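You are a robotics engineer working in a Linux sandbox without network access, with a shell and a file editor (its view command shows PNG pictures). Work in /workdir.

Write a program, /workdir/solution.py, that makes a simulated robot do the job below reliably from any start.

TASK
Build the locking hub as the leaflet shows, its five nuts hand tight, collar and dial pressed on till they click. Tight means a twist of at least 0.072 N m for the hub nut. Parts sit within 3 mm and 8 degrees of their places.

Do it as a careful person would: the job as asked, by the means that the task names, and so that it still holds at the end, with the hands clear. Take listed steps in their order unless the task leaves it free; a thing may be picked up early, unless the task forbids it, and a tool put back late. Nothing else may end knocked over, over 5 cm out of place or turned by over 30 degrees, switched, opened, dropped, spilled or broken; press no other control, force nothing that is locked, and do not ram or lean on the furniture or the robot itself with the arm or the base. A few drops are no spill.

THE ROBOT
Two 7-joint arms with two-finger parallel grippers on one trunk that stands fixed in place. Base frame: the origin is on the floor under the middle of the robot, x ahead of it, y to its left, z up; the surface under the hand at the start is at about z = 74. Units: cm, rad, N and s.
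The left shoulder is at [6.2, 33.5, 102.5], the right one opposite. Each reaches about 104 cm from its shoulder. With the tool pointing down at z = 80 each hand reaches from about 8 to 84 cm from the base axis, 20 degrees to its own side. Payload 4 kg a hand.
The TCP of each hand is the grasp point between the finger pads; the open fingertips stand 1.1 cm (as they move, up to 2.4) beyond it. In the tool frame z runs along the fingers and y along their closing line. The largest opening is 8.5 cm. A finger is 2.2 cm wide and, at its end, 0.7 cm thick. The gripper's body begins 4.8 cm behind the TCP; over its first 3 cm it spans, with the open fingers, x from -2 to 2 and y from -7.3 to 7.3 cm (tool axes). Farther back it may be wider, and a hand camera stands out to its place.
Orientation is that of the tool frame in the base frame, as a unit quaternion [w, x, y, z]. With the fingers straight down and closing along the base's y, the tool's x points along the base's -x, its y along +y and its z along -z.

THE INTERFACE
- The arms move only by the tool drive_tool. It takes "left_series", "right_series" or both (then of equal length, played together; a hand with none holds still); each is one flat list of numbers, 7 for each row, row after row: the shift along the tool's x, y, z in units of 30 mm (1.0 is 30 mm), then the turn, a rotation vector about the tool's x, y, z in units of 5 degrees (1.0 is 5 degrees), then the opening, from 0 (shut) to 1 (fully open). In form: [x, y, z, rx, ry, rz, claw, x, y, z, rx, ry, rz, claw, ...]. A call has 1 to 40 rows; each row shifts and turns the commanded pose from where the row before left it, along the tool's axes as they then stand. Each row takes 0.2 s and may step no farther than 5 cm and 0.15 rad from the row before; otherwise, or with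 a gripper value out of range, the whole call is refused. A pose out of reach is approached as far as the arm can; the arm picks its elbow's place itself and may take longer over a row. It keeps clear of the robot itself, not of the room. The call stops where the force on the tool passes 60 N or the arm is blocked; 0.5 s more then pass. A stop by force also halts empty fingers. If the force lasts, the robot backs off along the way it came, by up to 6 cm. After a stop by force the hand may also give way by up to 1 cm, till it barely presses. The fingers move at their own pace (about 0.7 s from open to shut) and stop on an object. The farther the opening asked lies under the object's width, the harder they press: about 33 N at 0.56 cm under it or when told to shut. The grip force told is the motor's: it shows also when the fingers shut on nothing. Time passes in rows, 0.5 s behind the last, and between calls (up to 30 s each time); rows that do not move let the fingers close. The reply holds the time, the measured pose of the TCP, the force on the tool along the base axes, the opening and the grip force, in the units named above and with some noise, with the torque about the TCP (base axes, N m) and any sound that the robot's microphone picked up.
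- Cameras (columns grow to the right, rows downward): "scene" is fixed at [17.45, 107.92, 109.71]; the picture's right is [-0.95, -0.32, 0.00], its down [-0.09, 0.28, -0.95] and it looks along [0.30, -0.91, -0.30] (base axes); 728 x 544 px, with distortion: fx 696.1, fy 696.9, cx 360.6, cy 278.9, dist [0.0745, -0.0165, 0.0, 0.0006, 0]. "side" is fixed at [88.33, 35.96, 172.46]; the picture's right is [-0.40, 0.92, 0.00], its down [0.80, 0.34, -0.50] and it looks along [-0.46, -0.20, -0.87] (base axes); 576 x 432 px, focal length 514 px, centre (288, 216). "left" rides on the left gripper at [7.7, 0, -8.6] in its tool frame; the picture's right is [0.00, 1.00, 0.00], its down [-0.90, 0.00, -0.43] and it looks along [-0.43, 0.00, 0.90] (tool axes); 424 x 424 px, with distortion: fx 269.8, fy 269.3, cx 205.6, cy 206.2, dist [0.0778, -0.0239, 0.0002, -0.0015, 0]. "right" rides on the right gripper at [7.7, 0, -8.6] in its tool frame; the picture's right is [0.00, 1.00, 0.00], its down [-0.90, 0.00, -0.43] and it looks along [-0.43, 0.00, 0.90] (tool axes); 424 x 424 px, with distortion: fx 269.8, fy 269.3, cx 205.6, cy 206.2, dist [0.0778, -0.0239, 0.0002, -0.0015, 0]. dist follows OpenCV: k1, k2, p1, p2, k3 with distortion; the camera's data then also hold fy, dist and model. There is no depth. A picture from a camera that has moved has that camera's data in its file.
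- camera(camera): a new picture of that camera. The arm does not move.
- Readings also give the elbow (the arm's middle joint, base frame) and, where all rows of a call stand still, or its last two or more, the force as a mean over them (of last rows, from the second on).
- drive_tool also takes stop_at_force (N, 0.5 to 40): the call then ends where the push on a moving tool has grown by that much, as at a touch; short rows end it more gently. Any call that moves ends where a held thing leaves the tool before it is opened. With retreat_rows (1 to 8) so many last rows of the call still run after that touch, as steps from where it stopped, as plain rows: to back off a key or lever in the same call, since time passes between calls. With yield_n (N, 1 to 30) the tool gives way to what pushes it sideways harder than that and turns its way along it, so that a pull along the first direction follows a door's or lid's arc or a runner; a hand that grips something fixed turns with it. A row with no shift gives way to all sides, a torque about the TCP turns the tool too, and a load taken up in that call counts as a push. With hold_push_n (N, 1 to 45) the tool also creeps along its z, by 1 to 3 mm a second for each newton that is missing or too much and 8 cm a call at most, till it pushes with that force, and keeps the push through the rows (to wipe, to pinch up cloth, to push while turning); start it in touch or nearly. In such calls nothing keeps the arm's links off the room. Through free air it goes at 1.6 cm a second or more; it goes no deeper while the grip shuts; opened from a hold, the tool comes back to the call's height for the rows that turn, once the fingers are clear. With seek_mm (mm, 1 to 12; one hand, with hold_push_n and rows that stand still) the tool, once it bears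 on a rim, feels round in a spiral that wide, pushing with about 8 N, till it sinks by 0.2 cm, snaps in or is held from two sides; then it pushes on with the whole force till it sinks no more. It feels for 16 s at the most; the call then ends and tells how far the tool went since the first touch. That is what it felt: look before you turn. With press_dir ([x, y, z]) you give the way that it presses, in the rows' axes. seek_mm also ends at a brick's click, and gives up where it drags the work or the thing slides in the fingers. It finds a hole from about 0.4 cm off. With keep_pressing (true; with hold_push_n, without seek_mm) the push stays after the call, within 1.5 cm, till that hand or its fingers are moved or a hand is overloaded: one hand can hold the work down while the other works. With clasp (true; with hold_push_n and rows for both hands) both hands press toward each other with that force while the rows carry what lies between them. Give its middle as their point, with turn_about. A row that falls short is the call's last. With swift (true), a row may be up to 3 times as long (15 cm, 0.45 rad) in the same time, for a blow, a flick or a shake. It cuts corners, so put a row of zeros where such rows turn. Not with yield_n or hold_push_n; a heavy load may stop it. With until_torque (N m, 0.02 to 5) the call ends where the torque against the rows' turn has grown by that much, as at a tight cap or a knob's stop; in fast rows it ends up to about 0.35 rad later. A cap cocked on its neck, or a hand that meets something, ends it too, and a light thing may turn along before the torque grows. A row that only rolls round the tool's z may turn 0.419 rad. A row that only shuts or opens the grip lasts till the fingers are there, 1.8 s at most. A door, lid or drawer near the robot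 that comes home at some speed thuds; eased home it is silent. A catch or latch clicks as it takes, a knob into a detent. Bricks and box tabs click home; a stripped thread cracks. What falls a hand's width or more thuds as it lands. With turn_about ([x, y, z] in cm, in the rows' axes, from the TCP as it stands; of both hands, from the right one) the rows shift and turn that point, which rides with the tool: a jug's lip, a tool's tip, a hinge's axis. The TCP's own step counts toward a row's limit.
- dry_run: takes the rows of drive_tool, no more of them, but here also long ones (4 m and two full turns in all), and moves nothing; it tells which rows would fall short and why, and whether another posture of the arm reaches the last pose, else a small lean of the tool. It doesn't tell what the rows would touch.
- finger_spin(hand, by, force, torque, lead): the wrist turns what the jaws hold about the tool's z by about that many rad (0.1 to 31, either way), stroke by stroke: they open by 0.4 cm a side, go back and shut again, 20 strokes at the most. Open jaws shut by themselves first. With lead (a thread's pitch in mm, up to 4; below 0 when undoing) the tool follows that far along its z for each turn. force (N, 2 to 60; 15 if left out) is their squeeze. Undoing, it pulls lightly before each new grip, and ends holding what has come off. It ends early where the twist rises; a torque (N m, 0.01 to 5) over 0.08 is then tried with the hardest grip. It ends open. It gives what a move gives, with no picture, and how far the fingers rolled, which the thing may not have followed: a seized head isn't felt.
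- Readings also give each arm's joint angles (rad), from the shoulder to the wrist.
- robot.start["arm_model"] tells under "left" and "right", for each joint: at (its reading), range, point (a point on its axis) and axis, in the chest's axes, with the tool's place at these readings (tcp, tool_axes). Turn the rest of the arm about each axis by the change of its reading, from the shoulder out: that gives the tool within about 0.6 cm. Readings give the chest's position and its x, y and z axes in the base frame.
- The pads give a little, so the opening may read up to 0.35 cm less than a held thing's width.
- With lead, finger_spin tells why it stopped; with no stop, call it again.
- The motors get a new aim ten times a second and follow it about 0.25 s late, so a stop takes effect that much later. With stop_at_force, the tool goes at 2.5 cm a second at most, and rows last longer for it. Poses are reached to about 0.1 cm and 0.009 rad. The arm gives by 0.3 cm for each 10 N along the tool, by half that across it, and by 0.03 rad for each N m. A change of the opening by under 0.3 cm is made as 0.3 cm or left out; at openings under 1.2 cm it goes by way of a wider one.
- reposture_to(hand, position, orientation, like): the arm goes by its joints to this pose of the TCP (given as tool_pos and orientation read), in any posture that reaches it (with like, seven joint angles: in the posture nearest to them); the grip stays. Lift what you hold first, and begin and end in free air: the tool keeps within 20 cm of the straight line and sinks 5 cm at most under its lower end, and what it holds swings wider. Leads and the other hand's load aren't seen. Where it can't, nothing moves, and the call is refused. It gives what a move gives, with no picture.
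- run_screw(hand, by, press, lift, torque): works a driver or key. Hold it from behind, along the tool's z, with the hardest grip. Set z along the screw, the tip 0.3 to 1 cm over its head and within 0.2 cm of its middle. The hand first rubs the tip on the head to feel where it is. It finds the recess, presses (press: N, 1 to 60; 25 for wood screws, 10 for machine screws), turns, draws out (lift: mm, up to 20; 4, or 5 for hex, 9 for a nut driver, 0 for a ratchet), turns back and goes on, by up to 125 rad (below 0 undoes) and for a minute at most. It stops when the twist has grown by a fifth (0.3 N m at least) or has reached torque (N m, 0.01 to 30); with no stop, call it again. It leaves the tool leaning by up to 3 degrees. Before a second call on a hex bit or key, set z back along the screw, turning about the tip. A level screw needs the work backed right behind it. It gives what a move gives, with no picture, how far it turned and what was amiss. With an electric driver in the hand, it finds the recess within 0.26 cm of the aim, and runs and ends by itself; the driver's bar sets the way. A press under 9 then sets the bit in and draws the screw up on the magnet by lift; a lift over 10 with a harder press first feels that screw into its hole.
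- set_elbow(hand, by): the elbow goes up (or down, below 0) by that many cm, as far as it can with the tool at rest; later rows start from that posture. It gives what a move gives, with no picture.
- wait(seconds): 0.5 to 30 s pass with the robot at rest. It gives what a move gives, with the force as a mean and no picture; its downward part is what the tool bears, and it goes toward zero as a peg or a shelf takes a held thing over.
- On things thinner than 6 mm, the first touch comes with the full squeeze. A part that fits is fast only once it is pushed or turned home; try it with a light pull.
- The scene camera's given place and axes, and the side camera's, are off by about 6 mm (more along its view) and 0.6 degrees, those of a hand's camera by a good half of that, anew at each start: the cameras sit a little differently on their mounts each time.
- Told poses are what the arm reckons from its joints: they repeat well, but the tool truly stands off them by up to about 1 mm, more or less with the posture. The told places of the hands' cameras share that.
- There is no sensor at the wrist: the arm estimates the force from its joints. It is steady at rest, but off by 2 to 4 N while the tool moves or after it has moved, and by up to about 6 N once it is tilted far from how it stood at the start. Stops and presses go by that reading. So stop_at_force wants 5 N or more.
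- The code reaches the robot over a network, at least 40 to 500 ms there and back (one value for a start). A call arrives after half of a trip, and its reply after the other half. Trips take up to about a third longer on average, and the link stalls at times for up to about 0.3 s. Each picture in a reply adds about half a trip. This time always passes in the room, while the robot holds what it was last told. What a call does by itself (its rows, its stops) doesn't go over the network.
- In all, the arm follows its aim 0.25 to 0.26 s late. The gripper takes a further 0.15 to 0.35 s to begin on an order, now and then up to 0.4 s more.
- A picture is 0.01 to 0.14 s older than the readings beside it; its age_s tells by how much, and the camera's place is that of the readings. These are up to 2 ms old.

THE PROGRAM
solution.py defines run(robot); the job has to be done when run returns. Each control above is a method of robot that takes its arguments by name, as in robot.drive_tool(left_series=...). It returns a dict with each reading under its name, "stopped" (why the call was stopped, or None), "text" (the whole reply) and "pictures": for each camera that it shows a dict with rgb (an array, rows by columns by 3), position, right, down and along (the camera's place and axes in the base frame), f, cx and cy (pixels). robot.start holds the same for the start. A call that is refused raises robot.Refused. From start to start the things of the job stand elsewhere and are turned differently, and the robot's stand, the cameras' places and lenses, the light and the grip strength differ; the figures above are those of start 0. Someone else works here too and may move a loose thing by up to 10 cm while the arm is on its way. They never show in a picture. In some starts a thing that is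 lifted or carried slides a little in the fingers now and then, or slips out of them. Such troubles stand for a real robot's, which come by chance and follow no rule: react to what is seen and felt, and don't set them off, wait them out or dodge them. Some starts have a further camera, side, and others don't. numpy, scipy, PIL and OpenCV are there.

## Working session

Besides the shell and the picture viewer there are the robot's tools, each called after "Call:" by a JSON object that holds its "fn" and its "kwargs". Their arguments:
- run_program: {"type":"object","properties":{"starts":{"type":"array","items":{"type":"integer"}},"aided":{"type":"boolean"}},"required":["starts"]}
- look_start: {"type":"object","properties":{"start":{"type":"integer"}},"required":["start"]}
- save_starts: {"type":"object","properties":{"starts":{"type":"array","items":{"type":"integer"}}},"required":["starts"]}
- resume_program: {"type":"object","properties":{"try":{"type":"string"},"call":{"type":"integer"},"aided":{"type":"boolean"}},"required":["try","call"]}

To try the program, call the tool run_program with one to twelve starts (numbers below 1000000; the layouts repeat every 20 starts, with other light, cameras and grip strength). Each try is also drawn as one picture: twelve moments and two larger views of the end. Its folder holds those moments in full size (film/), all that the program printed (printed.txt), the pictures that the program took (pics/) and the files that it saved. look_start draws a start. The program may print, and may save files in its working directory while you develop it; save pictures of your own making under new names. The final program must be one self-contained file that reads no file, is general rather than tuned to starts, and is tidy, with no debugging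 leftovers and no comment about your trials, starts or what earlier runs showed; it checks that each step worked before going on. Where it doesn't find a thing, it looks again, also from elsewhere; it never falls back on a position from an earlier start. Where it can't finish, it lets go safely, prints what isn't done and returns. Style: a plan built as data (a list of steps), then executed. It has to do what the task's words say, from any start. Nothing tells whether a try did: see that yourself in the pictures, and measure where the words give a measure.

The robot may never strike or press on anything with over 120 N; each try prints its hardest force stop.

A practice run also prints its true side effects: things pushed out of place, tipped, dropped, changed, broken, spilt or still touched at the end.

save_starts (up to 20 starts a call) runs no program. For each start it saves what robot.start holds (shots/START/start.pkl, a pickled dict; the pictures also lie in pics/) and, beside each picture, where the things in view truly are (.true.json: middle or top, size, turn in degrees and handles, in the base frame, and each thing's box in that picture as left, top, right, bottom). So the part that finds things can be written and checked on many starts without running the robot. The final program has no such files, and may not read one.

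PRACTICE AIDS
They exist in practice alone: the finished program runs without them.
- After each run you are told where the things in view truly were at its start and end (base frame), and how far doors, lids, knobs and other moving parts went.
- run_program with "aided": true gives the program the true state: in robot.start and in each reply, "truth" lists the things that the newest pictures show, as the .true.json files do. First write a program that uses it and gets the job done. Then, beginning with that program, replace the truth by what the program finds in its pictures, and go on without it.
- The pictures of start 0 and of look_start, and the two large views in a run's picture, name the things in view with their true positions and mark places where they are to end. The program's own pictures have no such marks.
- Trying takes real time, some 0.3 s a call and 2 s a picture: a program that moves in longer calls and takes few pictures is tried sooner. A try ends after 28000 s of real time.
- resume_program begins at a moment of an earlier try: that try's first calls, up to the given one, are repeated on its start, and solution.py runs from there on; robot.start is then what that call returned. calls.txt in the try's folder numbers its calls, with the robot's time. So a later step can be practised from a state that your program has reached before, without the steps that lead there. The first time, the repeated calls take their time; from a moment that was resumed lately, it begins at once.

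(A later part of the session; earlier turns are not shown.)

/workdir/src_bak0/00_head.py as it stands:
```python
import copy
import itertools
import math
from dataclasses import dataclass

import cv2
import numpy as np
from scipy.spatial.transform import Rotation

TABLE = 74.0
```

```bash
cd /workdir && ls && wc -l src/*.py && cat src/00_head.py src/10_geometry.py src/20_models.py
```

```text
dev
pics
runs
shots
solution.py
src
src_bak0
start0
   16 src/00_head.py
  168 src/10_geometry.py
  119 src/20_models.py
  183 src/30_vision.py
  140 src/35_search.py
  114 src/40_hand.py
  120 src/45_bench.py
  350 src/50_job.py
 1210 total
import copy
import itertools
import math
from dataclasses import dataclass

import cv2
import numpy as np
from scipy.ndimage import maximum_filter1d
from scipy.spatial.transform import Rotation

TABLE = 74.0        # cm
PLAY = 1.3          # cm that the fingers open beyond a part's width to take it
NUT_TORQUE = 0.2    # N m
ATTEMPTS = 3


# ----------------------------------------------------------------------------- geometry

def turn(vector):
    return Rotation.from_rotvec(vector).as_matrix()


def turn_z(angle):
    return turn([0.0, 0.0, angle])


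def wrap(angle, period=2 * math.pi):
    return (angle + period / 2) % period - period / 2


def polar(radius, angle):
    return np.stack([radius * np.cos(angle), radius * np.sin(angle)], -1)


def length(vector):
    return float(np.linalg.norm(vector))


def make_pose(xy, z=TABLE, yaw=0.0):
    """A pose is x, y, z of a thing's foot, its leans about x and y, and its yaw."""
    return np.array([xy[0], xy[1], z, 0.0, 0.0, yaw])


def axes_of(pose):
    return turn([pose[3], pose[4], 0.0]) @ turn_z(pose[5])


def to_world(pose, points):
    return np.asarray(points) @ axes_of(pose).T + pose[:3]


def to_local(pose, points):
    return (np.asarray(points) - pose[:3]) @ axes_of(pose)


def pose_from(position, axes):
    lean = np.cross([0.0, 0.0, 1.0], axes[:, 2])
    lean *= math.atan2(length(lean), axes[2, 2]) / max(length(lean), 1e-9)
    flat = turn(lean).T @ axes
    return np.r_[position, lean[:2], math.atan2(flat[1, 0], flat[0, 0])]


def compose(pose, inner):
    """The pose of something whose pose within `pose` is `inner`."""
    whole = pose_from(to_world(pose, inner[:3]), axes_of(pose) @ axes_of(inner))
    whole[5] = pose[5] + inner[5] + wrap(whole[5] - pose[5] - inner[5])
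    return whole


def invert(pose):
    inverse = pose_from(to_local(pose, np.zeros(3)), axes_of(pose).T)
    inverse[5] = wrap(inverse[5] + pose[5]) - pose[5]
    return inverse


def raised(pose, height):
    return pose + [0, 0, height, 0, 0, 0]


def lean_of(pose):
    return length(pose[3:5])


def spun(pose, angle):
    return pose + [0, 0, 0, 0, 0, angle]


def with_z(xy, z):
    xy = np.asarray(xy, float)
    return np.concatenate([xy, np.broadcast_to(z, xy.shape[:-1])[..., None]], -1)


class Tube:
    """An upright cylinder, with a bore if one is given. `edges` names the ones that show well:
    t top rim, i top of the bore, b bottom rim, j bottom of the bore, s sides."""

    def __init__(self, radius, z0, z1, bore=0.0, at=(0.0, 0.0), edges="tibs"):
        self.radius, self.z0, self.z1, self.bore = radius, z0, z1, bore
        self.at, self.edges = np.array(at, float), edges

    def moved(self, xy, z):
        return Tube(self.radius, self.z0 + z, self.z1 + z, self.bore, self.at + xy, self.edges)

    def outline(self, eye, spacing):
        """Points on the edges and the edges' directions there."""
        rims = {"t": (self.radius, self.z1), "b": (self.radius, self.z0),
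                "i": (self.bore, self.z1), "j": (self.bore, self.z0)}
        for key, (radius, z) in rims.items():
            if key in self.edges and radius > 0:
                angle = np.linspace(0, 2 * math.pi, max(12, int(2 * math.pi * radius / spacing)), False)
                yield with_z(self.at + polar(radius, angle), z), with_z(polar(1.0, angle + math.pi / 2), 0.0)
        away = eye[:2] - self.at
        if "s" in self.edges and length(away) > 1.5 * self.radius:
            z = np.arange(self.z0 + spacing, self.z1 - spacing / 2, 2 * spacing)
            for side in (-1, 1):
                angle = math.atan2(away[1], away[0]) + side * math.acos(self.radius / length(away))
                foot = np.tile(self.at + polar(self.radius, angle), (len(z), 1))
                yield with_z(foot, z), np.tile([0.0, 0.0, 1.0], (len(z), 1))

    def hides(self, points, eye, skin=0.012):
        ray = eye - points
        rise = np.maximum(ray[:, 2], 1e-6)
        enter = np.clip((self.z0 + skin - points[:, 2]) / rise, 0, 1)
        leave = np.clip((self.z1 - skin - points[:, 2]) / rise, 0, 1)
        start, flat = points[:, :2] - self.at, ray[:, :2]
        nearest = np.clip(-(start * flat).sum(1) / ((flat * flat).sum(1) + 1e-9), enter, leave)
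        near, first, last = (np.hypot(*(start + t[:, None] * flat).T) for t in (nearest, enter, leave))
        return (leave > enter) & (near < self.radius - skin) & (np.maximum(first, last) > self.bore + skin)

    def hull(self):
        rim = self.at + polar(self.radius, np.linspace(0, 2 * math.pi, 24, False))
        return np.r_[with_z(rim, self.z0), with_z(rim, self.z1)]

    def distance(self, points):
        """How far points lie outside it; the bore counts as filled."""
        out = np.hypot(*(points[:, :2] - self.at).T) - self.radius
        return np.maximum(out, points[:, 2] - self.z1)


class Block:
    """An upright prism over a convex polygon whose corners run anticlockwise."""

    def __init__(self, corners, z0, z1, edges="tbs"):
        self.corners, self.z0, self.z1, self.edges = np.array(corners, float), z0, z1, edges
        self.sides = np.roll(self.corners, -1, 0) - self.corners
        self.normals = self.sides[:, ::-1] * [1, -1] / np.hypot(*self.sides.T)[:, None]
        self.offsets = (self.normals * self.corners).sum(1)

    def moved(self, xy, z):
        """Its turn at the new place is not known, so its edges no longer count."""
        return Block(self.corners + xy, self.z0 + z, self.z1 + z, "")

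    def outline(self, eye, spacing):
        for corner, side in zip(self.corners, self.sides):
            count = max(2, int(length(side) / spacing))
            along = corner + side * ((np.arange(count) + 0.5) / count)[:, None]
            for key, z in (("t", self.z1), ("b", self.z0)):
                if key in self.edges:
                    yield with_z(along, z), with_z(np.tile(side / length(side), (count, 1)), 0.0)
            if "s" in self.edges:
                z = np.arange(self.z0 + spacing, self.z1 - spacing / 2, 2 * spacing)
                yield with_z(np.tile(corner, (len(z), 1)), z), np.tile([0.0, 0.0, 1.0], (len(z), 1))

    def hides(self, points, eye, skin=0.012):
        normals = np.r_[with_z(self.normals, 0.0), [[0, 0, 1], [0, 0, -1]]]
        room = np.r_[self.offsets, self.z1, -self.z0] - skin - points @ normals.T
        rate = (eye - points) @ normals.T
        cross = room / np.where(np.abs(rate) < 1e-9, 1e-9, rate)
        enter = np.where(rate < 0, cross, 0).max(1)
        leave = np.where(rate >= 0, cross, 1).min(1)
        return leave > np.maximum(enter, 0)

    def hull(self):
        return np.r_[with_z(self.corners, self.z0), with_z(self.corners, self.z1)]

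    def distance(self, points):
        out = (points[:, :2] @ self.normals.T - self.offsets).max(1)
        return np.maximum(out, points[:, 2] - self.z1)


def rectangle(half_x, half_y):
    return [(half_x, half_y), (-half_x, half_y), (-half_x, -half_y), (half_x, -half_y)]


# ----------------------------------------------------------------------------- the hand's shape

FULL_GAP, WRIST = 8.5, 30.95
TOOL_IN_HAND = np.diag([-1.0, 1.0, -1.0])
CAMERA_PLACE = np.array([7.7, 0.0, -8.6])
CAMERA_AXES = turn([0.0, -0.4455, 0.0]) @ turn_z(math.pi / 2)


def fingertip(gap):
    """How far the fingertips stand beyond the TCP at this opening."""
    return math.sqrt(5.715 ** 2 - (gap / 2 - 0.49) ** 2) - 3.26


def hand_boxes(gap):
    """The fingers, their links and the gripper's body, as x, y and z ranges in tool axes."""
    tip, inner = fingertip(gap), gap / 2
    boxes = [((-3.0, 3.0), (-3.8, 3.8), (-7.8, -6.0))]
    for x, y0, y1, z0, z1 in ((1.1, inner, inner + 0.75, tip - 3.8, tip),
                              (0.8, inner + 0.7, inner + 1.5, tip - 3.8, tip - 0.9),
                              (1.4, inner + 0.4, inner + 3.0, tip - 6.0, tip - 3.6),
                              (2.0, max(inner - 1.0, 0.0), inner + 3.2, -7.8, tip - 4.2)):
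        boxes += [((-x, x), (y0, y1), (z0, z1)), ((-x, x), (-y1, -y0), (z0, z1))]
    return boxes


def hand_underside(gap):
    """Points on the downward faces of the fingers, the wrist and the camera, in the hand's frame."""
    boxes = hand_boxes(gap) + [((-4.6, 4.6), (-4.6, 4.6), (-30.0, -12.0)), ((3.0, 11.0), (-2.6, 2.6), (-13.0, -6.8))]
    faces = [with_z(np.stack(np.meshgrid(*(np.linspace(a, b, int((b - a) / 0.5) + 2) for a, b in (xs, ys))), -1), zs[1])
             for xs, ys, zs in boxes]
    return np.concatenate([face.reshape(-1, 3) for face in faces]) @ TOOL_IN_HAND


# ----------------------------------------------------------------------------- the things (cm)

FIFTH = 2 * math.pi / 5
STUDS = polar(4.42, FIFTH * np.arange(5))
FLANGE, SHAFT_TOP, STUD_TOP = 5.2, 9.1, 11.08
PITCH = 1.25  # mm

HUB = ([Block(rectangle(8.53, 8.53), 0.0, 0.8, "t"), Tube(7.84, 0.8, 2.24, edges="t"),
        Tube(5.42, 2.24, FLANGE, edges="t"), Tube(1.4, FLANGE, SHAFT_TOP - 0.15, edges="s"),
        Tube(1.24, SHAFT_TOP - 0.15, SHAFT_TOP, edges="t")]
       + [Tube(0.37, FLANGE, STUD_TOP - 0.15, at=at, edges="bs") for at in STUDS]
       + [Tube(0.27, STUD_TOP - 0.15, STUD_TOP, at=at, edges="t") for at in STUDS]
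       + [Tube(0.46, 2.24, 4.4, at=-at * 7.02 / 4.42, edges="t") for at in STUDS]
       + [Tube(0.79, 0.8, 0.93, at=at, edges="t") for at in rectangle(7.23, 7.23)])


RACK_TOP = 3.0
SPACER_POSTS, WASHER_POST = [(-5.0, -3.2), (0.0, -3.2), (5.0, -3.2), (-6.2, 3.0), (-1.8, 3.0)], (4.4, 2.8)
RACK = ([Block(rectangle(8.45, 5.95), 0.0, 1.6, "tb"), Tube(2.0, 1.6, RACK_TOP, at=WASHER_POST, edges=""),
         Tube(1.25, RACK_TOP, 3.55, at=WASHER_POST, edges="t")]
        + [Tube(0.65, 1.6, RACK_TOP, at=at, edges="") for at in SPACER_POSTS]
        + [Tube(0.32, RACK_TOP, 3.6, at=at, edges="t") for at in SPACER_POSTS])


def leaflet_stand(half_width):
    """Steps that enclose the board, which leans back from its bottom edge on the y axis."""
    return [Block(np.array([(22.0, 1), (x, 1), (x, -1), (22.0, -1)]) * [1, half_width], 0.0, 1.9 * (x + 1.5), "")
            for x in np.arange(0.0, 16.0, 1.5)]


def stud_holes(z):
    return [Tube(0.44, z, z, at=at, edges="t") for at in STUDS]


@dataclass(frozen=True, eq=False)
class Part:
    name: str
    solids: list
    colours: tuple
    face: tuple             # inner radius, outer radius and height of the ring that it shows from above
    period: float           # the turn after which it looks the same; 0 if it is round
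    width: float            # between the pads
    grip: tuple             # x and y of its axis and its yaw in the hand's frame; fingertips' height over its foot
    heights: tuple          # of its foot over the table: where it meets its mate, is let go, and is seated
    pressed: tuple = None   # the fingers' gap and the height over its foot at which they press it home

    @property
    def height(self):
        return max(solid.z1 for solid in self.solids)

    @property
    def hull(self):
        return np.concatenate([solid.hull() for solid in self.solids])


WASHER = Part("thrust washer", [Tube(2.6, 0.0, 0.4, 1.47, edges="tib")],
              ("copper",), (1.5, 2.6, 0.4), 0.0, 5.2, (0.55, 0.0, 0.0, -0.2), (SHAFT_TOP, FLANGE + 1.7, FLANGE))
GEAR = Part("drive gear", [Tube(2.65, 0.0, 1.0, 1.47, edges="j"), Tube(1.945, 1.0, 2.4, 1.47, edges="tib")],
            ("grey",), (1.5, 2.7, 1.2), 0.0, 3.9, (0.55, 0.0, 0.0, 1.2), (SHAFT_TOP, FLANGE + 0.55, FLANGE + 0.4))
RING = Part("clutch ring", [Tube(3.2, 0.0, 1.4, 2.06, edges="tibj")],
            ("brass", "wood"), (2.1, 3.2, 1.4), 0.0, 6.4, (0.55, 0.0, 0.0, 0.3), (FLANGE + 2.8, FLANGE + 1.55, FLANGE + 1.4))
COLLAR = Part("retaining collar", [Tube(1.9, 0.0, 0.8, 1.48, edges="tibj")],
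              ("grey",), (1.5, 1.9, 0.6), 0.0, 3.8, (0.0, 0.0, 0.0, 0.2), (SHAFT_TOP, FLANGE + 3.05, FLANGE + 2.8), (3.1, 0.8))
BODY = Part("hub body", [Tube(5.4, 0.0, 3.4, 3.4, edges="tib")] + stud_holes(3.4),
            ("grey",), (3.4, 5.4, 3.4), FIFTH, 2.18, (0.0, 4.31, math.pi / 2, 1.6), (STUD_TOP, FLANGE + 1.4, FLANGE))
COVER = Part("hub cover", [Tube(5.38, 0.0, 1.2, 2.22, edges="tibj")] + stud_holes(1.2),
             ("grey",), (2.2, 5.4, 1.2), FIFTH, 3.45, (0.0, 3.655, math.pi / 2, 0.2), (STUD_TOP, FLANGE + 3.85, FLANGE + 3.4))
SPACER = Part("stud spacer", [Tube(0.84, 0.0, 0.5, 0.465, edges="tib")],
              ("brass", "wood"), (0.0, 0.85, 0.4), 0.0, 1.68, (0.0, 0.0, 0.0, -0.15), (STUD_TOP, FLANGE + 4.95, FLANGE + 4.6))
NUT = Part("hub nut", [Tube(0.8, 0.0, 0.2, edges="b"), Tube(0.39, 1.3, 1.3, edges="t"),
                       Block(polar(0.75, np.arange(6) * math.pi / 3), 0.2, 1.3, "ts")],
           ("grey",), (0.0, 0.75, 0.8), math.pi / 3, 1.3, (0.0, 0.0, 0.0, 0.35), (STUD_TOP, STUD_TOP, FLANGE + 5.1))
DIAL = Part("dial", [Tube(2.57, 0.6, 1.0, edges="t"), Block(rectangle(2.06, 0.45), 1.0, 3.05, "ts")],
            ("red",), (0.0, 2.55, 1.0), math.pi, 0.9, (0.0, 0.0, 0.0, 1.15), (FLANGE + 4.6, FLANGE + 4.15, FLANGE + 4.0), (1.8, 1.0))
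STOCK = {BODY: 1, COVER: 1, RING: 1, DIAL: 1, COLLAR: 1, GEAR: 1, WASHER: 1, NUT: 5, SPACER: 5}


@dataclass(eq=False)
class Thing:
    solids: list
    pose: np.ndarray
    part: Part = None
    trust: float = 1.0
    post: tuple = None
```

```bash
cd /workdir && cat src/40_hand.py src/45_bench.py
```

```text
# ----------------------------------------------------------------------------- moving a hand

class Trouble(Exception):
    """A step did not work out; the message tells what was seen or felt."""


class Hand:
    """An arm. Its poses are the TCP's, with the fingers down; at yaw 0 the camera is on the robot's side.
    `part` is what it holds, and `held` that part's pose in the hand's frame."""

    def __init__(self, robot, name):
        self.robot, self.name = robot, name
        self.side = 1 if name == "left" else -1
        self.shoulder = np.array([6.2, 33.5 * self.side, 102.5])
        self.mount, self.hub = np.zeros(6), None
        self.part = self.held = None
        self.opening, self.sounds = FULL_GAP, []
        self.note(robot.start)

    def note(self, reply):
        w, x, y, z = reply[self.name + "_orientation"]
        axes = Rotation.from_quat([x, y, z, w]).as_matrix() @ TOOL_IN_HAND
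        self.pose = pose_from(reply[self.name + "_tool_pos"], axes)
        rolled = self.easy_yaw(self.pose) - self.side * reply[self.name + "_joint angles"][6]
        self.pose[5] = rolled + wrap(self.pose[5] - rolled)
        self.gap = reply[self.name + "_finger_gap"]
        self.sounds.append(reply.get("heard", ""))
        self.reply = reply

    def easy_yaw(self, place, roll=0.0):
        """The yaw at a place at which the wrist is `roll` from the middle of its range, towards yaw 0."""
        away = place[:2] - self.shoulder[:2]
        return math.atan2(away[1], away[0]) + self.side * (math.pi - roll)

    def reaches(self, pose):
        stretch = length(to_world(pose, [0.0, 0.0, WRIST]) - self.shoulder)
        return 25.0 < stretch < 72.0 and abs(pose[5] - self.easy_yaw(pose)) < 2.35

    def outline(self):
        """The lowest points of the hand and of what it holds."""
        if self.part:
            return np.r_[hand_underside(self.gap), to_world(self.held, self.part.hull)]
        return np.r_[hand_underside(self.gap), hand_underside(self.opening)]

    def rows_between(self, start, target, step):
        change = target - start
        count = max(1, math.ceil(max(length(change[:3]) / step, length(change[3:]) / 0.14)))
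        poses = np.linspace(start, target, count + 1)
        for one, other in zip(poses, poses[1:]):
            axes, next_axes = axes_of(one) @ TOOL_IN_HAND, axes_of(other) @ TOOL_IN_HAND
            spin = Rotation.from_matrix(axes.T @ next_axes).as_rotvec(degrees=True)
            yield [*((other - one)[:3] @ axes / 3), *(spin / 5), self.opening / FULL_GAP]

    def drive(self, rows, **options):
        """Plays rows; returns why they were stopped, if they were."""
        for first in range(0, len(rows), 40):
            series = [float(value) for row in rows[first:first + 40] for value in row]
            self.note(self.robot.drive_tool(**{self.name + "_series": series}, **options))
            log(self, options)  #DEV
            if self.reply["stopped"] or "out of reach" in self.reply["text"]:
                break
        return self.reply["stopped"] or ""

    def move(self, *targets, step=1.0, touch=None):
        """Goes through the poses in straight lines, `step` cm a row. With `touch` (N) it stops where
        it meets something, and tells whether it did."""
        poses = [self.pose, *targets]
        rows = [row for one, other in zip(poses, poses[1:]) for row in self.rows_between(one, other, step)]
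        self.goal = targets[-1]  #DEV
        stopped = self.drive(rows, **({"stop_at_force": touch} if touch else {}))
        self.check_grip()
        if "left the tool" in stopped and not self.part and len(targets) == 1:
            return self.move(*targets, step=step, touch=touch)
        if stopped and not (touch and "force" in stopped):
            raise Trouble(f"the {self.name} hand was {stopped}")
        if "out of reach" in self.reply["text"] and length((self.pose - targets[-1])[:3]) > 1.0:
            raise Trouble(f"the {self.name} hand fell short")
        return bool(stopped)

    def check_grip(self):
        if self.part and not self.part.width - 0.45 < self.gap < self.part.width + 0.35:
            raise Trouble(f"the fingers are {self.gap:.1f} cm apart, which does not fit the {self.part.name}")

    def straighten(self):
        """Brings the elbow back over the line from shoulder to hand, if it has strayed."""
        joints = self.reply[self.name + "_joint angles"]
        if joints[1] < 0 or abs(joints[2]) > 0.6:
            azimuth = self.easy_yaw(self.pose, math.pi)
            like = [-self.side * azimuth, 0.35, 0.0, 1.3, 0.0, 1.5, self.side * (self.easy_yaw(self.pose) - self.pose[5])]
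            x, y, z, w = Rotation.from_matrix(axes_of(self.pose) @ TOOL_IN_HAND).as_quat().tolist()
            self.note(self.robot.reposture_to(hand=self.name, position=self.pose[:3].tolist(),
                                              orientation=[w, x, y, z], like=[float(angle) for angle in like]))
            log(self, "reposture")  #DEV

    def stand(self, rows=1, **options):
        return self.drive([[0.0] * 6 + [self.opening / FULL_GAP]] * rows, **options)

    def grip(self, gap):
        self.opening = min(gap, FULL_GAP)
        self.stand()

    def spin(self, angle, torque):
        """Screws the nut between the fingers on; tells whether the twist rose to `torque`."""
        self.note(self.robot.finger_spin(hand=self.name, by=angle, force=15, torque=torque, lead=PITCH))
        self.opening = self.gap
        log(self, "spin")  #DEV
        return "torque" in (self.reply["stopped"] or "")

    def look(self):
        shot = self.robot.camera(camera=self.name)
        keep(self, shot)  #DEV
        return Picture(shot["pictures"][self.name], self.pose[:3], self.gap, self.mount)


# ----------------------------------------------------------------------------- what is on the table

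class Bench:
    """The hub with what is built on it, and the other things as they were last seen."""

    def __init__(self, hub_pose):
        self.hub = Thing(list(HUB), hub_pose)
        self.built, self.others, self.doubts = [], [], []
        self.posts = {WASHER_POST: WASHER, **{post: SPACER for post in SPACER_POSTS}}
        self.leaflet = self.rack_pose = self.bare = None

    def update(self, pictures):
        """Finds everything that is not built in yet, large things first."""
        self.bare = top_view(pictures, 0.0, ("mat",)) > 0.6
        mat = np.zeros(GRID.shape[:2], np.uint8)
        cv2.fillConvexPoly(mat, cv2.convexHull(cells(patches(self.bare)[0])[:, ::-1].astype(np.int32)), 1)
        pictures = masked(pictures, [self.hub])
        self.leaflet = search_leaflet(pictures, self.hub.pose) or self.leaflet
        self.others = [self.leaflet] if self.leaflet else []
        pictures = masked(pictures, self.others)
        found = search_rack(pictures, self.posts, self.rack_pose)
        self.rack_pose = found[0].pose if found else self.rack_pose
        for part, count in STOCK.items():
            self.others += found
            pictures = masked(pictures, found)
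            missing = count - sum(step.part is part for step in self.built)
            found = search_part(part, pictures, missing, mat) if missing else []
        self.others += found

    def loose(self, part):
        """The parts of this kind that are most to be trusted; a place where one was missed counts less."""
        def trust(thing):
            return thing.trust - 0.4 * sum(length(thing.pose[:2] - place) < 1.0 for place in self.doubts)

        things = [thing for thing in self.others if thing.part is part]
        return [thing for thing in things if trust(thing) > max(map(trust, things)) - 0.25]

    def take(self, thing):
        self.others.remove(thing)
        self.posts.pop(thing.post, None)

    def build(self, step):
        self.built.append(step)
        self.hub.solids += [solid.moved(step.site[:2], step.part.heights[2]) for solid in step.part.solids]

    def crowding(self, points, but):
        """A cost that grows as these points come near any thing but one, and the least room that they leave."""
        room = np.array([solid.distance(local).min() for thing in [self.hub] + self.others if thing is not but
                         and length(thing.pose[:2] - points[0, :2]) < 40
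                         for local in [to_local(thing.pose, points)] for solid in thing.solids] + [9.0])
        return np.square(np.maximum(1.5 - room, 0)).sum(), room.min()

    def heights(self):
        """A top view of how high things stand, widened by a margin."""
        tops = np.full(GRID.shape[:2], TABLE, np.float32)
        hulls = [to_world(thing.pose, solid.hull()) for thing in [self.hub] + self.others for solid in thing.solids]
        for hull in sorted(hulls, key=lambda hull: hull[:, 2].max()):
            cv2.fillConvexPoly(tops, cv2.convexHull(cells(hull)[:, ::-1].astype(np.int32)), float(hull[:, 2].max()))
        return cv2.dilate(tops, cv2.getStructuringElement(cv2.MORPH_ELLIPSE, (13, 13)))

    def free_spot(self, hand, radius):
        """A bare place within easy reach, near the hand, with room round a part of this radius."""
        free = (self.bare & (self.heights() <= TABLE)).astype(np.uint8)
        room = cv2.distanceTransform(free, cv2.DIST_L2, 5) * CELL
        stretch = np.linalg.norm(GRID - hand.shoulder[:2], axis=-1)
        cost = (np.linalg.norm(GRID - hand.pose[:2], axis=-1) + 20 * np.maximum(radius + 4.0 - room, 0)
                + 20 * np.maximum(np.abs(stretch - 46) - 14, 0) + 20 * np.maximum(-hand.side * GRID[..., 1] - 10, 0))
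        return GRID[np.unravel_index(cost.argmin(), cost.shape)]


@dataclass(eq=False)
class Grasp:
    """A way to take a thing. A makeshift one only serves to bring it to a place with more room."""
    hand: Hand
    thing: Thing
    held: np.ndarray
    turn: float
    makeshift: bool
    cost: float = 0.0

    @property
    def pose(self):
        return compose(spun(self.thing.pose, self.turn), invert(self.held))


def pose_in_hand(part, foot, flip=1, shift=0.0, lift=0.0, lean=0.0):
    """The pose of a part in the hand that takes it with its foot at this height."""
    x, y, yaw, tips = part.grip
    tips = max(min(tips + lift, part.height - 0.3), TABLE + 0.08 - foot) + 1.1 * abs(lean)
    between_tips = np.array([0.0, 0.0, -fingertip(part.width), 0.0, lean, 0.0])
    return compose(between_tips, make_pose((x + shift, y * flip), -tips, yaw * flip))


def grasps(bench, thing, hand, variants, least_room):
    part = thing.part
    underside = hand_underside(part.width + PLAY)
    period = part.period or 0.2
    for variant, flip in itertools.product(variants, (1, -1) if part.grip[1] else (1,)):
        held = pose_in_hand(part, thing.pose[2], flip, *variant)
        middle = period * round((hand.easy_yaw(thing.pose) + held[5] - thing.pose[5]) / period)
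        for turn_by in middle + period * np.arange(-round(2.5 / period), round(2.5 / period) + 1):
            grasp = Grasp(hand, thing, held, turn_by, any(variant))
            pose = grasp.pose
            if hand.reaches(pose):
                crowding, room = bench.crowding(to_world(pose, underside), thing)
                if room > least_room:
                    grasp.cost = (crowding + 0.15 * abs(pose[5] - hand.easy_yaw(pose, 1.6)) + np.abs(variant) @ (2, 1, 8)
                                  + 0.1 * max(-hand.side * pose[1], 0) + 0.004 * length(pose[:2] - hand.pose[:2]))
                    yield grasp


def best_grasp(bench, things, hands, least_room):
    """The roomiest proper grasp; failing that, one that is off centre, high or leaning."""
    for variants in ([(0, 0, 0)], list(itertools.product((0, -0.6, 0.6), (0, 0.65), (0, -0.1, 0.1, -0.3, 0.3)))):
        found = [grasp for thing in things for hand in hands for grasp in grasps(bench, thing, hand, variants, least_room)]
        if found:
            return min(found, key=lambda grasp: grasp.cost)
    raise Trouble("no hand can get at it" if things else "it is not in sight")
```

```bash
cd /workdir && cat src/50_job.py
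```

```text
# ----------------------------------------------------------------------------- skills

class Job:
    def __init__(self, robot):
        self.hands = [Hand(robot, "right"), Hand(robot, "left")]
        self.bench, self.surveys = None, 0
        self.hand, self.again = self.hands[0], False

    # ---- getting about

    def travel(self, hand, goal):
        """Swings round the shoulder to a pose, as high as it takes to clear all that is known to be there."""
        ends = np.array([hand.pose, goal])
        away = ends[:, :2] - hand.shoulder[:2]
        count = math.ceil(max(length(goal[:3] - hand.pose[:3]) / 3.0, abs(goal[5] - hand.pose[5]) / 0.12, 1)) + 1
        way = np.linspace(*ends, count)
        way[:, :2] = hand.shoulder[:2] + polar(np.linspace(*np.hypot(*away.T), count),
                                               np.linspace(*np.arctan2(away[:, 1], away[:, 0]), count))
        if self.bench:
            tops = np.maximum(self.bench.heights(), TABLE + BODY.height) + 1.2
            outline = hand.outline()
            least = [pose[2] + (tops[tuple(cells(points).T)] - points[:, 2]).max()
                     for pose in way for points in [to_world(pose, outline)]]
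            way[:, 2] = np.maximum(way[:, 2], maximum_filter1d(least, 3))
        if way[0, 2] > hand.pose[2] + 0.2:
            hand.move(way[0], step=1.5)
        hand.move(*way[1:], step=2.5 if hand.part else 4.0)
        if way[-1, 2] > goal[2] + 0.01 and hand.move(goal, touch=8):
            raise Trouble(f"the {hand.name} hand met something on its way down")

    def park(self, hand, far=False):
        place = np.array([34.0, 68.0 * hand.side] if far else [46.0, 54.0 * hand.side])
        if hand.side * (hand.pose[1] - place[1]) < -1.0 or hand.pose[2] < 106.8:
            self.travel(hand, make_pose(place, 108.0, hand.easy_yaw(place, 1.6)))
            hand.straighten()

    def make_room(self, hand, place):
        """Parks the other hand, farther off if this one is to reach across."""
        other = self.hands[hand is self.hands[0]]
        self.park(other, far=other.side * place[1] > 15.0)

    # ---- looking

    def survey(self):
        """Pictures of the whole table; each survey takes them from somewhat different places."""
        shift = polar(4.0 * bool(self.surveys), 2.4 * self.surveys)
        self.surveys += 1
        pictures = []
        for hand in self.hands:
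            self.park(hand)
        for hand in self.hands:
            self.make_room(hand, (0.0, 0.0))
            hand.opening = FULL_GAP
            for x, y, roll in ((50, 38 * hand.side, 0.0), (66, 34 * hand.side, 0.0), (45 - 11 * hand.side, 0, 2.3)):
                place = shift + (x, y)
                self.travel(hand, make_pose(place, 106.0, hand.easy_yaw(place, roll)))
                pictures.append(hand.look())
        return pictures

    def calibrate(self, hand, hub):
        """Looks at the hub from all round: that tells both where it is and how the camera sits."""
        self.make_room(hand, hub)
        pictures, poses = [], []
        for roll, height, back in ((2.4, 26, 0), (2.4, 15.5, 0), (1.4, 16, 4), (0.4, 15.5, 0), (-0.7, 15.5, 0), (-0.7, 24, 0)):
            yaw = hand.easy_yaw(hub, roll)
            self.travel(hand, make_pose(hub[:2] - polar(back, yaw), TABLE + height, yaw))
            hand.mount[:] = 0.0
            pictures.append(hand.look())
            poses.append(fit(pictures[-1:], HUB, scan(pictures[-1], HUB, hub, 1.3, 0.12)[0], [1, 1, 1, 0, 0, 0.1])[0])
        terms = np.vstack([np.c_[np.eye(3)[:, :2], -picture.told_axes] for picture in pictures])
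        solved = np.linalg.lstsq(terms, (np.array(poses)[:, :3] - [0, 0, TABLE]).ravel(), rcond=None)[0]
        hand.mount[:3] = solved[2:]
        start = make_pose(solved[:2], TABLE, np.median(np.array(poses)[:, 5]))
        hand.hub, share = fit(pictures, HUB, start, [1, 1, 0, 0, 0, 0.1], [0.4] * 3 + [0.007] * 3)
        dbg("hub", hand.name, hand.hub, hand.mount, share)  #DEV
        if share < 0.5:
            raise Trouble(f"the {hand.name} camera's views of the hub do not agree")

    def inspect(self, hand, thing, span):
        """Measures a thing from close by."""
        picture = hand.look().behind(self.bench.hub.solids, hand.hub)
        pose, share = locate(thing.part, [picture], thing.pose, span)
        dbg("seen", thing.part.name, pose, pose[:2] - thing.pose[:2], share)  #DEV
        if share < 0.45:
            self.bench.doubts.append(thing.pose[:2])
            raise Trouble(f"the {thing.part.name} is not where it was seen")
        thing.pose = np.r_[pose[:2], thing.pose[2:5], pose[5]]

    def see_held(self, hand):
        """Measures how the part lies in the fingers."""
        part, picture = hand.part, hand.look()
        spread = [0.2, 0.1, 0.05, 0.005, 0.04, 0.1 * bool(part.period)]
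        hand.held, share = fit([picture.within(hand.pose)], part.solids, hand.held, spread)
        dbg("held", hand.held, share, hand.gap)  #DEV
        if share < 0.35:
            raise Trouble(f"the {part.name} is not seen between the fingers")
        return picture.without(part.solids, compose(hand.pose, hand.held))

    def see_on_mate(self, hand, step, heights):
        """Looks down on the hub. Returns the part's pose if it is seen on its mate at one of these heights."""
        part, hub = step.part, self.bench.hub
        self.make_room(hand, hand.hub)
        hand.opening = FULL_GAP
        place = compose(hand.hub, step.site)[:2]
        for roll in (1.3, 0.0):
            self.travel(hand, make_pose(place, TABLE + 16.5, hand.easy_yaw(place, roll)))
            picture = hand.look()
            base, _ = fit([picture], hub.solids, hand.hub, [0.1, 0.1, 0.03, 0, 0, 0.005], reaches=(2.5, 1.5, 1.5))
            pose, share = max((locate(part, [picture.behind(hub.solids, base)], compose(base, raised(step.site, height)),
                                      0.0, (0.03, 0.03, 0.3, 0.02, 0.02)) for height in heights), key=lambda each: each[1])
            dbg("seated", part.name, pose - compose(base, raised(step.site, part.heights[2])), share)  #DEV
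            if share > 0.33:
                return pose
        return None

    # ---- handling

    def pick(self, part):
        """Takes up a part of this kind; tells with which grasp."""
        grasp = best_grasp(self.bench, self.bench.loose(part), self.hands, -1.5)
        hand, thing, depth = grasp.hand, grasp.thing, part.height - part.grip[3]
        self.hand = hand
        self.make_room(hand, thing.pose)
        hand.opening = part.width + PLAY
        self.travel(hand, raised(grasp.pose, depth + 4.0))
        self.inspect(hand, thing, 1.0)
        grasp = best_grasp(self.bench, [thing], [hand], 0.15)
        dbg("grasp", hand.name, grasp.pose, grasp.cost, grasp.makeshift)  #DEV
        self.travel(hand, raised(grasp.pose, depth + 2.0))
        hand.move(raised(grasp.pose, depth + 0.4), touch=8)
        self.inspect(hand, thing, 0.16)
        hand.move(grasp.pose, step=0.4, touch=8)
        if hand.pose[2] > grasp.pose[2] + 0.25:
            raise Trouble(f"the fingers met something beside the {part.name}")
        hand.grip(0.0)
        hand.part, hand.held = part, grasp.held.copy()
        hand.held[[0, 2]] = compose(invert(hand.pose), thing.pose)[[0, 2]]
        hand.check_grip()
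        self.bench.take(thing)
        hand.move(raised(hand.pose, 1.5), step=0.5)
        self.see_held(hand)
        return grasp

    def let_go(self, hand):
        """Opens the fingers a little and draws them straight up."""
        part, hand.part = hand.part, None
        hand.grip(part.width + 0.7)
        hand.move(raised(hand.pose, part.height + 1.0))

    def set_down(self, hand):
        part = hand.part
        spot = self.bench.free_spot(hand, np.abs(part.hull[:, :2]).max())
        roll = hand.side * (hand.easy_yaw(hand.pose) - hand.pose[5])
        pose = make_pose(spot, TABLE, hand.easy_yaw(spot, np.clip(roll, -1.8, 1.8)) + hand.held[5])
        target = compose(pose, invert(hand.held))
        self.travel(hand, raised(target, 1.5))
        hand.move(raised(target, -0.5), step=0.2, touch=6)
        self.let_go(hand)
        self.bench.others.append(Thing(part.solids, pose, part, trust=1.5))

    def fetch(self, part):
        """Ends with the part in a proper grasp."""
        grasp = self.pick(part)
        if grasp.makeshift:
            self.set_down(grasp.hand)
            grasp = self.pick(part)
        return grasp.hand

    def offer(self, hand, step):
        """Holds the part just over its mate, in line with it. Returns the hand's pose that would seat it."""
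        part = step.part
        entry, _, seat = part.heights
        site = step.site_near(hand.easy_yaw(hand.hub, 1.3) + hand.held[5] - hand.hub[5])

        def hand_pose(hub, height):
            held = hand.held * [1, 1, 1, 0, 0, 1] if part is NUT else hand.held
            return compose(compose(hub, raised(site, height)), invert(held))

        self.make_room(hand, hand.hub)
        self.travel(hand, hand_pose(hand.hub, STUD_TOP + 2.0))
        self.see_held(hand)
        hand.move(hand_pose(hand.hub, entry + 1.2), touch=8)
        picture = self.see_held(hand)
        hub, share = fit([picture], self.bench.hub.solids, hand.hub, [0.1, 0.1, 0.1, 0, 0, 0.005], reaches=(2.5, 1.5, 1.5))
        dbg("hub now", hub - hand.hub, share)  #DEV
        hand.move(hand_pose(hub, entry + 0.6), step=0.3, touch=8)
        hand.move(hand_pose(hub, entry + 0.2), step=0.2, touch=8)
        dbg("miss", hand.pose - hand_pose(hub, entry + 0.2))  #DEV
        return hand_pose(hub, seat)

    def lower(self, hand, target):
        """Slides the part down over its mate, and feels for the way where it catches."""
        hand.move(target, step=0.2, touch=10)
        for _ in range(3):
            dbg("lowered", hand.pose - target)  #DEV
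            if hand.pose[2] < target[2] + 0.3:
                return
            hand.stand(3, hold_push_n=8, seek_mm=3)
            hand.move(raised(hand.pose, target[2] - hand.pose[2]), step=0.2, touch=10)
        raise Trouble(f"the {hand.part.name} does not slide down")

    def recover(self):
        """Frees the hands and looks the table over afresh."""
        for hand in self.hands:
            if hand.part:
                try:
                    hand.check_grip()
                    self.set_down(hand)
                except Trouble:
                    self.let_go(hand)
        if self.bench:
            self.bench.update(self.survey())


# ----------------------------------------------------------------------------- steps

def find_things(job, step):
    pictures = job.survey()
    hub = search_hub(pictures)
    if hub is None:
        raise Trouble("the hub is not in sight")
    job.bench = Bench(hub)
    for hand in job.hands[::-1]:
        job.calibrate(hand, hub)
    job.bench.hub.pose = np.mean([hand.hub for hand in job.hands], 0)
    job.bench.update(pictures)
    dbg("things", *[(t.part.name[-6:] if t.part else "-", t.pose[[0, 1, 5]].round(1), round(float(t.trust), 2)) for t in job.bench.others])  #DEV


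def slide_on(job, step):
    """Slides a part over the shaft or the studs, lets it go, and sees that it has settled."""
    _, release, seat = step.part.heights
    if not (job.again and job.see_on_mate(job.hand, step, [seat]) is not None):
        hand = job.fetch(step.part)
        hand.sounds.clear()
        job.lower(hand, raised(job.offer(hand, step), release - seat))
        job.let_go(hand)
        pose = job.see_on_mate(hand, step, [seat])
        if pose is None or pose[2] > TABLE + seat + 0.4:
            raise Trouble(f"the {step.part.name} is not seen on its seat")
    job.bench.build(step)


def press_home(job, step):
    """Presses on the part with both fingertips, harder and harder, till it clicks."""
    hand, (gap, height) = job.hand, step.part.pressed
    site = step.site_near(hand.easy_yaw(hand.hub, 1.3) - hand.hub[5])
    on_top = compose(hand.hub, raised(site, step.part.heights[2] + height + fingertip(gap)))
    for force, pace in ((25, 0.2), (40, 0.2), (40, 0.5)):
        if "snap" in hand.sounds:
            break
        hand.opening = gap
        if hand.pose[2] > on_top[2] + 3.0:
            job.travel(hand, raised(on_top, 4.5))
        hand.move(raised(on_top, 1.2), touch=8)
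        hand.move(raised(on_top, 0.5), step=0.3, touch=8)
        hand.move(raised(on_top, -4.0), step=pace, touch=force)
        dbg("press", force, hand.pose - on_top, hand.sounds[-1])  #DEV
        hand.move(raised(hand.pose, 1.8), step=0.5)
    hand.move(raised(hand.pose, 1.5))
    if "snap" not in hand.sounds:
        raise Trouble("no click was heard")


def start_nut(job, step):
    """Sets a nut on the stud's tip and screws it on by two turns or so."""
    entry, _, seat = NUT.heights
    heights = np.arange(seat, entry, 0.15)
    if not (job.again and job.see_on_mate(job.hand, step, heights) is not None):
        hand = job.fetch(NUT)
        seated = job.offer(hand, step)
        hand.move(raised(seated, entry - seat - 1.2), step=0.08, touch=6)
        dbg("touch", hand.pose - seated)  #DEV
        if not 0.4 < hand.pose[2] - seated[2] < 1.2:
            raise Trouble("the nut does not bear on the stud's tip")
        hand.spin(15, NUT_TORQUE)
        hand.part = None
    job.bench.build(step)


def tighten(job, step):
    """Screws the nut down till a fresh grip, at the full twist, no longer turns it."""
    hand, (entry, _, seat) = job.hand, NUT.heights
    seated = TABLE + seat + NUT.grip[3] + fingertip(NUT.width)
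    for _ in range(5):
        tight = hand.spin(25, NUT_TORQUE) and float(hand.reply["fingers rolled"]) < 0.5
        dbg("spin", hand.pose - [0, 0, seated, 0, 0, 0], hand.reply["fingers rolled"], hand.reply["stopped"])  #DEV
        if tight or hand.pose[2] < seated - 0.3:
            break
    hand.move(raised(hand.pose, 2.5))
    pose = job.see_on_mate(hand, step, [seat])
    if not tight or pose is None or pose[2] > TABLE + seat + 0.3:
        raise Trouble("the nut did not come tight on its seat")


@dataclass(frozen=True, eq=False)
class Step:
    title: str
    action: object
    part: Part = None
    site: np.ndarray = None     # in the hub's frame

    def site_near(self, yaw):
        """The site, turned as near to this yaw as the studs or the dial's bar allow."""
        period = math.pi if self.part is DIAL else FIFTH
        return spun(self.site, period * round((yaw - self.site[5]) / period))


ON_SHAFT, ON_STUD = make_pose((0.0, 0.0), 0.0), [make_pose(stud, 0.0) for stud in STUDS]
PLAN = [
    Step("find the hub and the parts", find_things),
    Step("thrust washer onto the shaft", slide_on, WASHER, ON_SHAFT),
    Step("drive gear onto the shaft", slide_on, GEAR, ON_SHAFT),
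    Step("clutch ring onto the gear", slide_on, RING, ON_SHAFT),
    Step("retaining collar onto the shaft", slide_on, COLLAR, ON_SHAFT),
    Step("press the collar till it clicks", press_home, COLLAR, ON_SHAFT),
    Step("hub body over the studs", slide_on, BODY, ON_SHAFT),
    Step("hub cover over the studs", slide_on, COVER, ON_SHAFT),
    *[Step(f"spacer onto stud {k + 1}", slide_on, SPACER, ON_STUD[k]) for k in range(5)],
    *[step for k in (0, 2, 4, 1, 3) for step in (Step(f"nut onto stud {k + 1}", start_nut, NUT, ON_STUD[k]),
                                                 Step(f"tighten nut {k + 1}", tighten, NUT, ON_STUD[k]))],
    Step("dial into the cover", slide_on, DIAL, spun(ON_SHAFT, math.pi / 2)),
    Step("press the dial till it clicks", press_home, DIAL, spun(ON_SHAFT, math.pi / 2)),
]


def carry_out(job, step, refused):
    for attempt in range(ATTEMPTS):
        try:
            job.again = attempt > 0
            if job.again:
                job.recover()
            stamp(job, step)  #DEV
            step.action(job, step)
            return True
        except (Trouble, refused) as trouble:
            print(f"{step.title}: {trouble}")
            stamp(job, step, trouble)  #DEV
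    return False


def run(robot):
    job = Job(robot)
    left = list(PLAN)
    left = resume(job, left)  #DEV
    while left and carry_out(job, left[0], robot.Refused):
        left.pop(0)
    for hand in job.hands:
        job.park(hand)
    print("Not done: " + "; ".join(step.title for step in left) if left else "The hub is built.")
```

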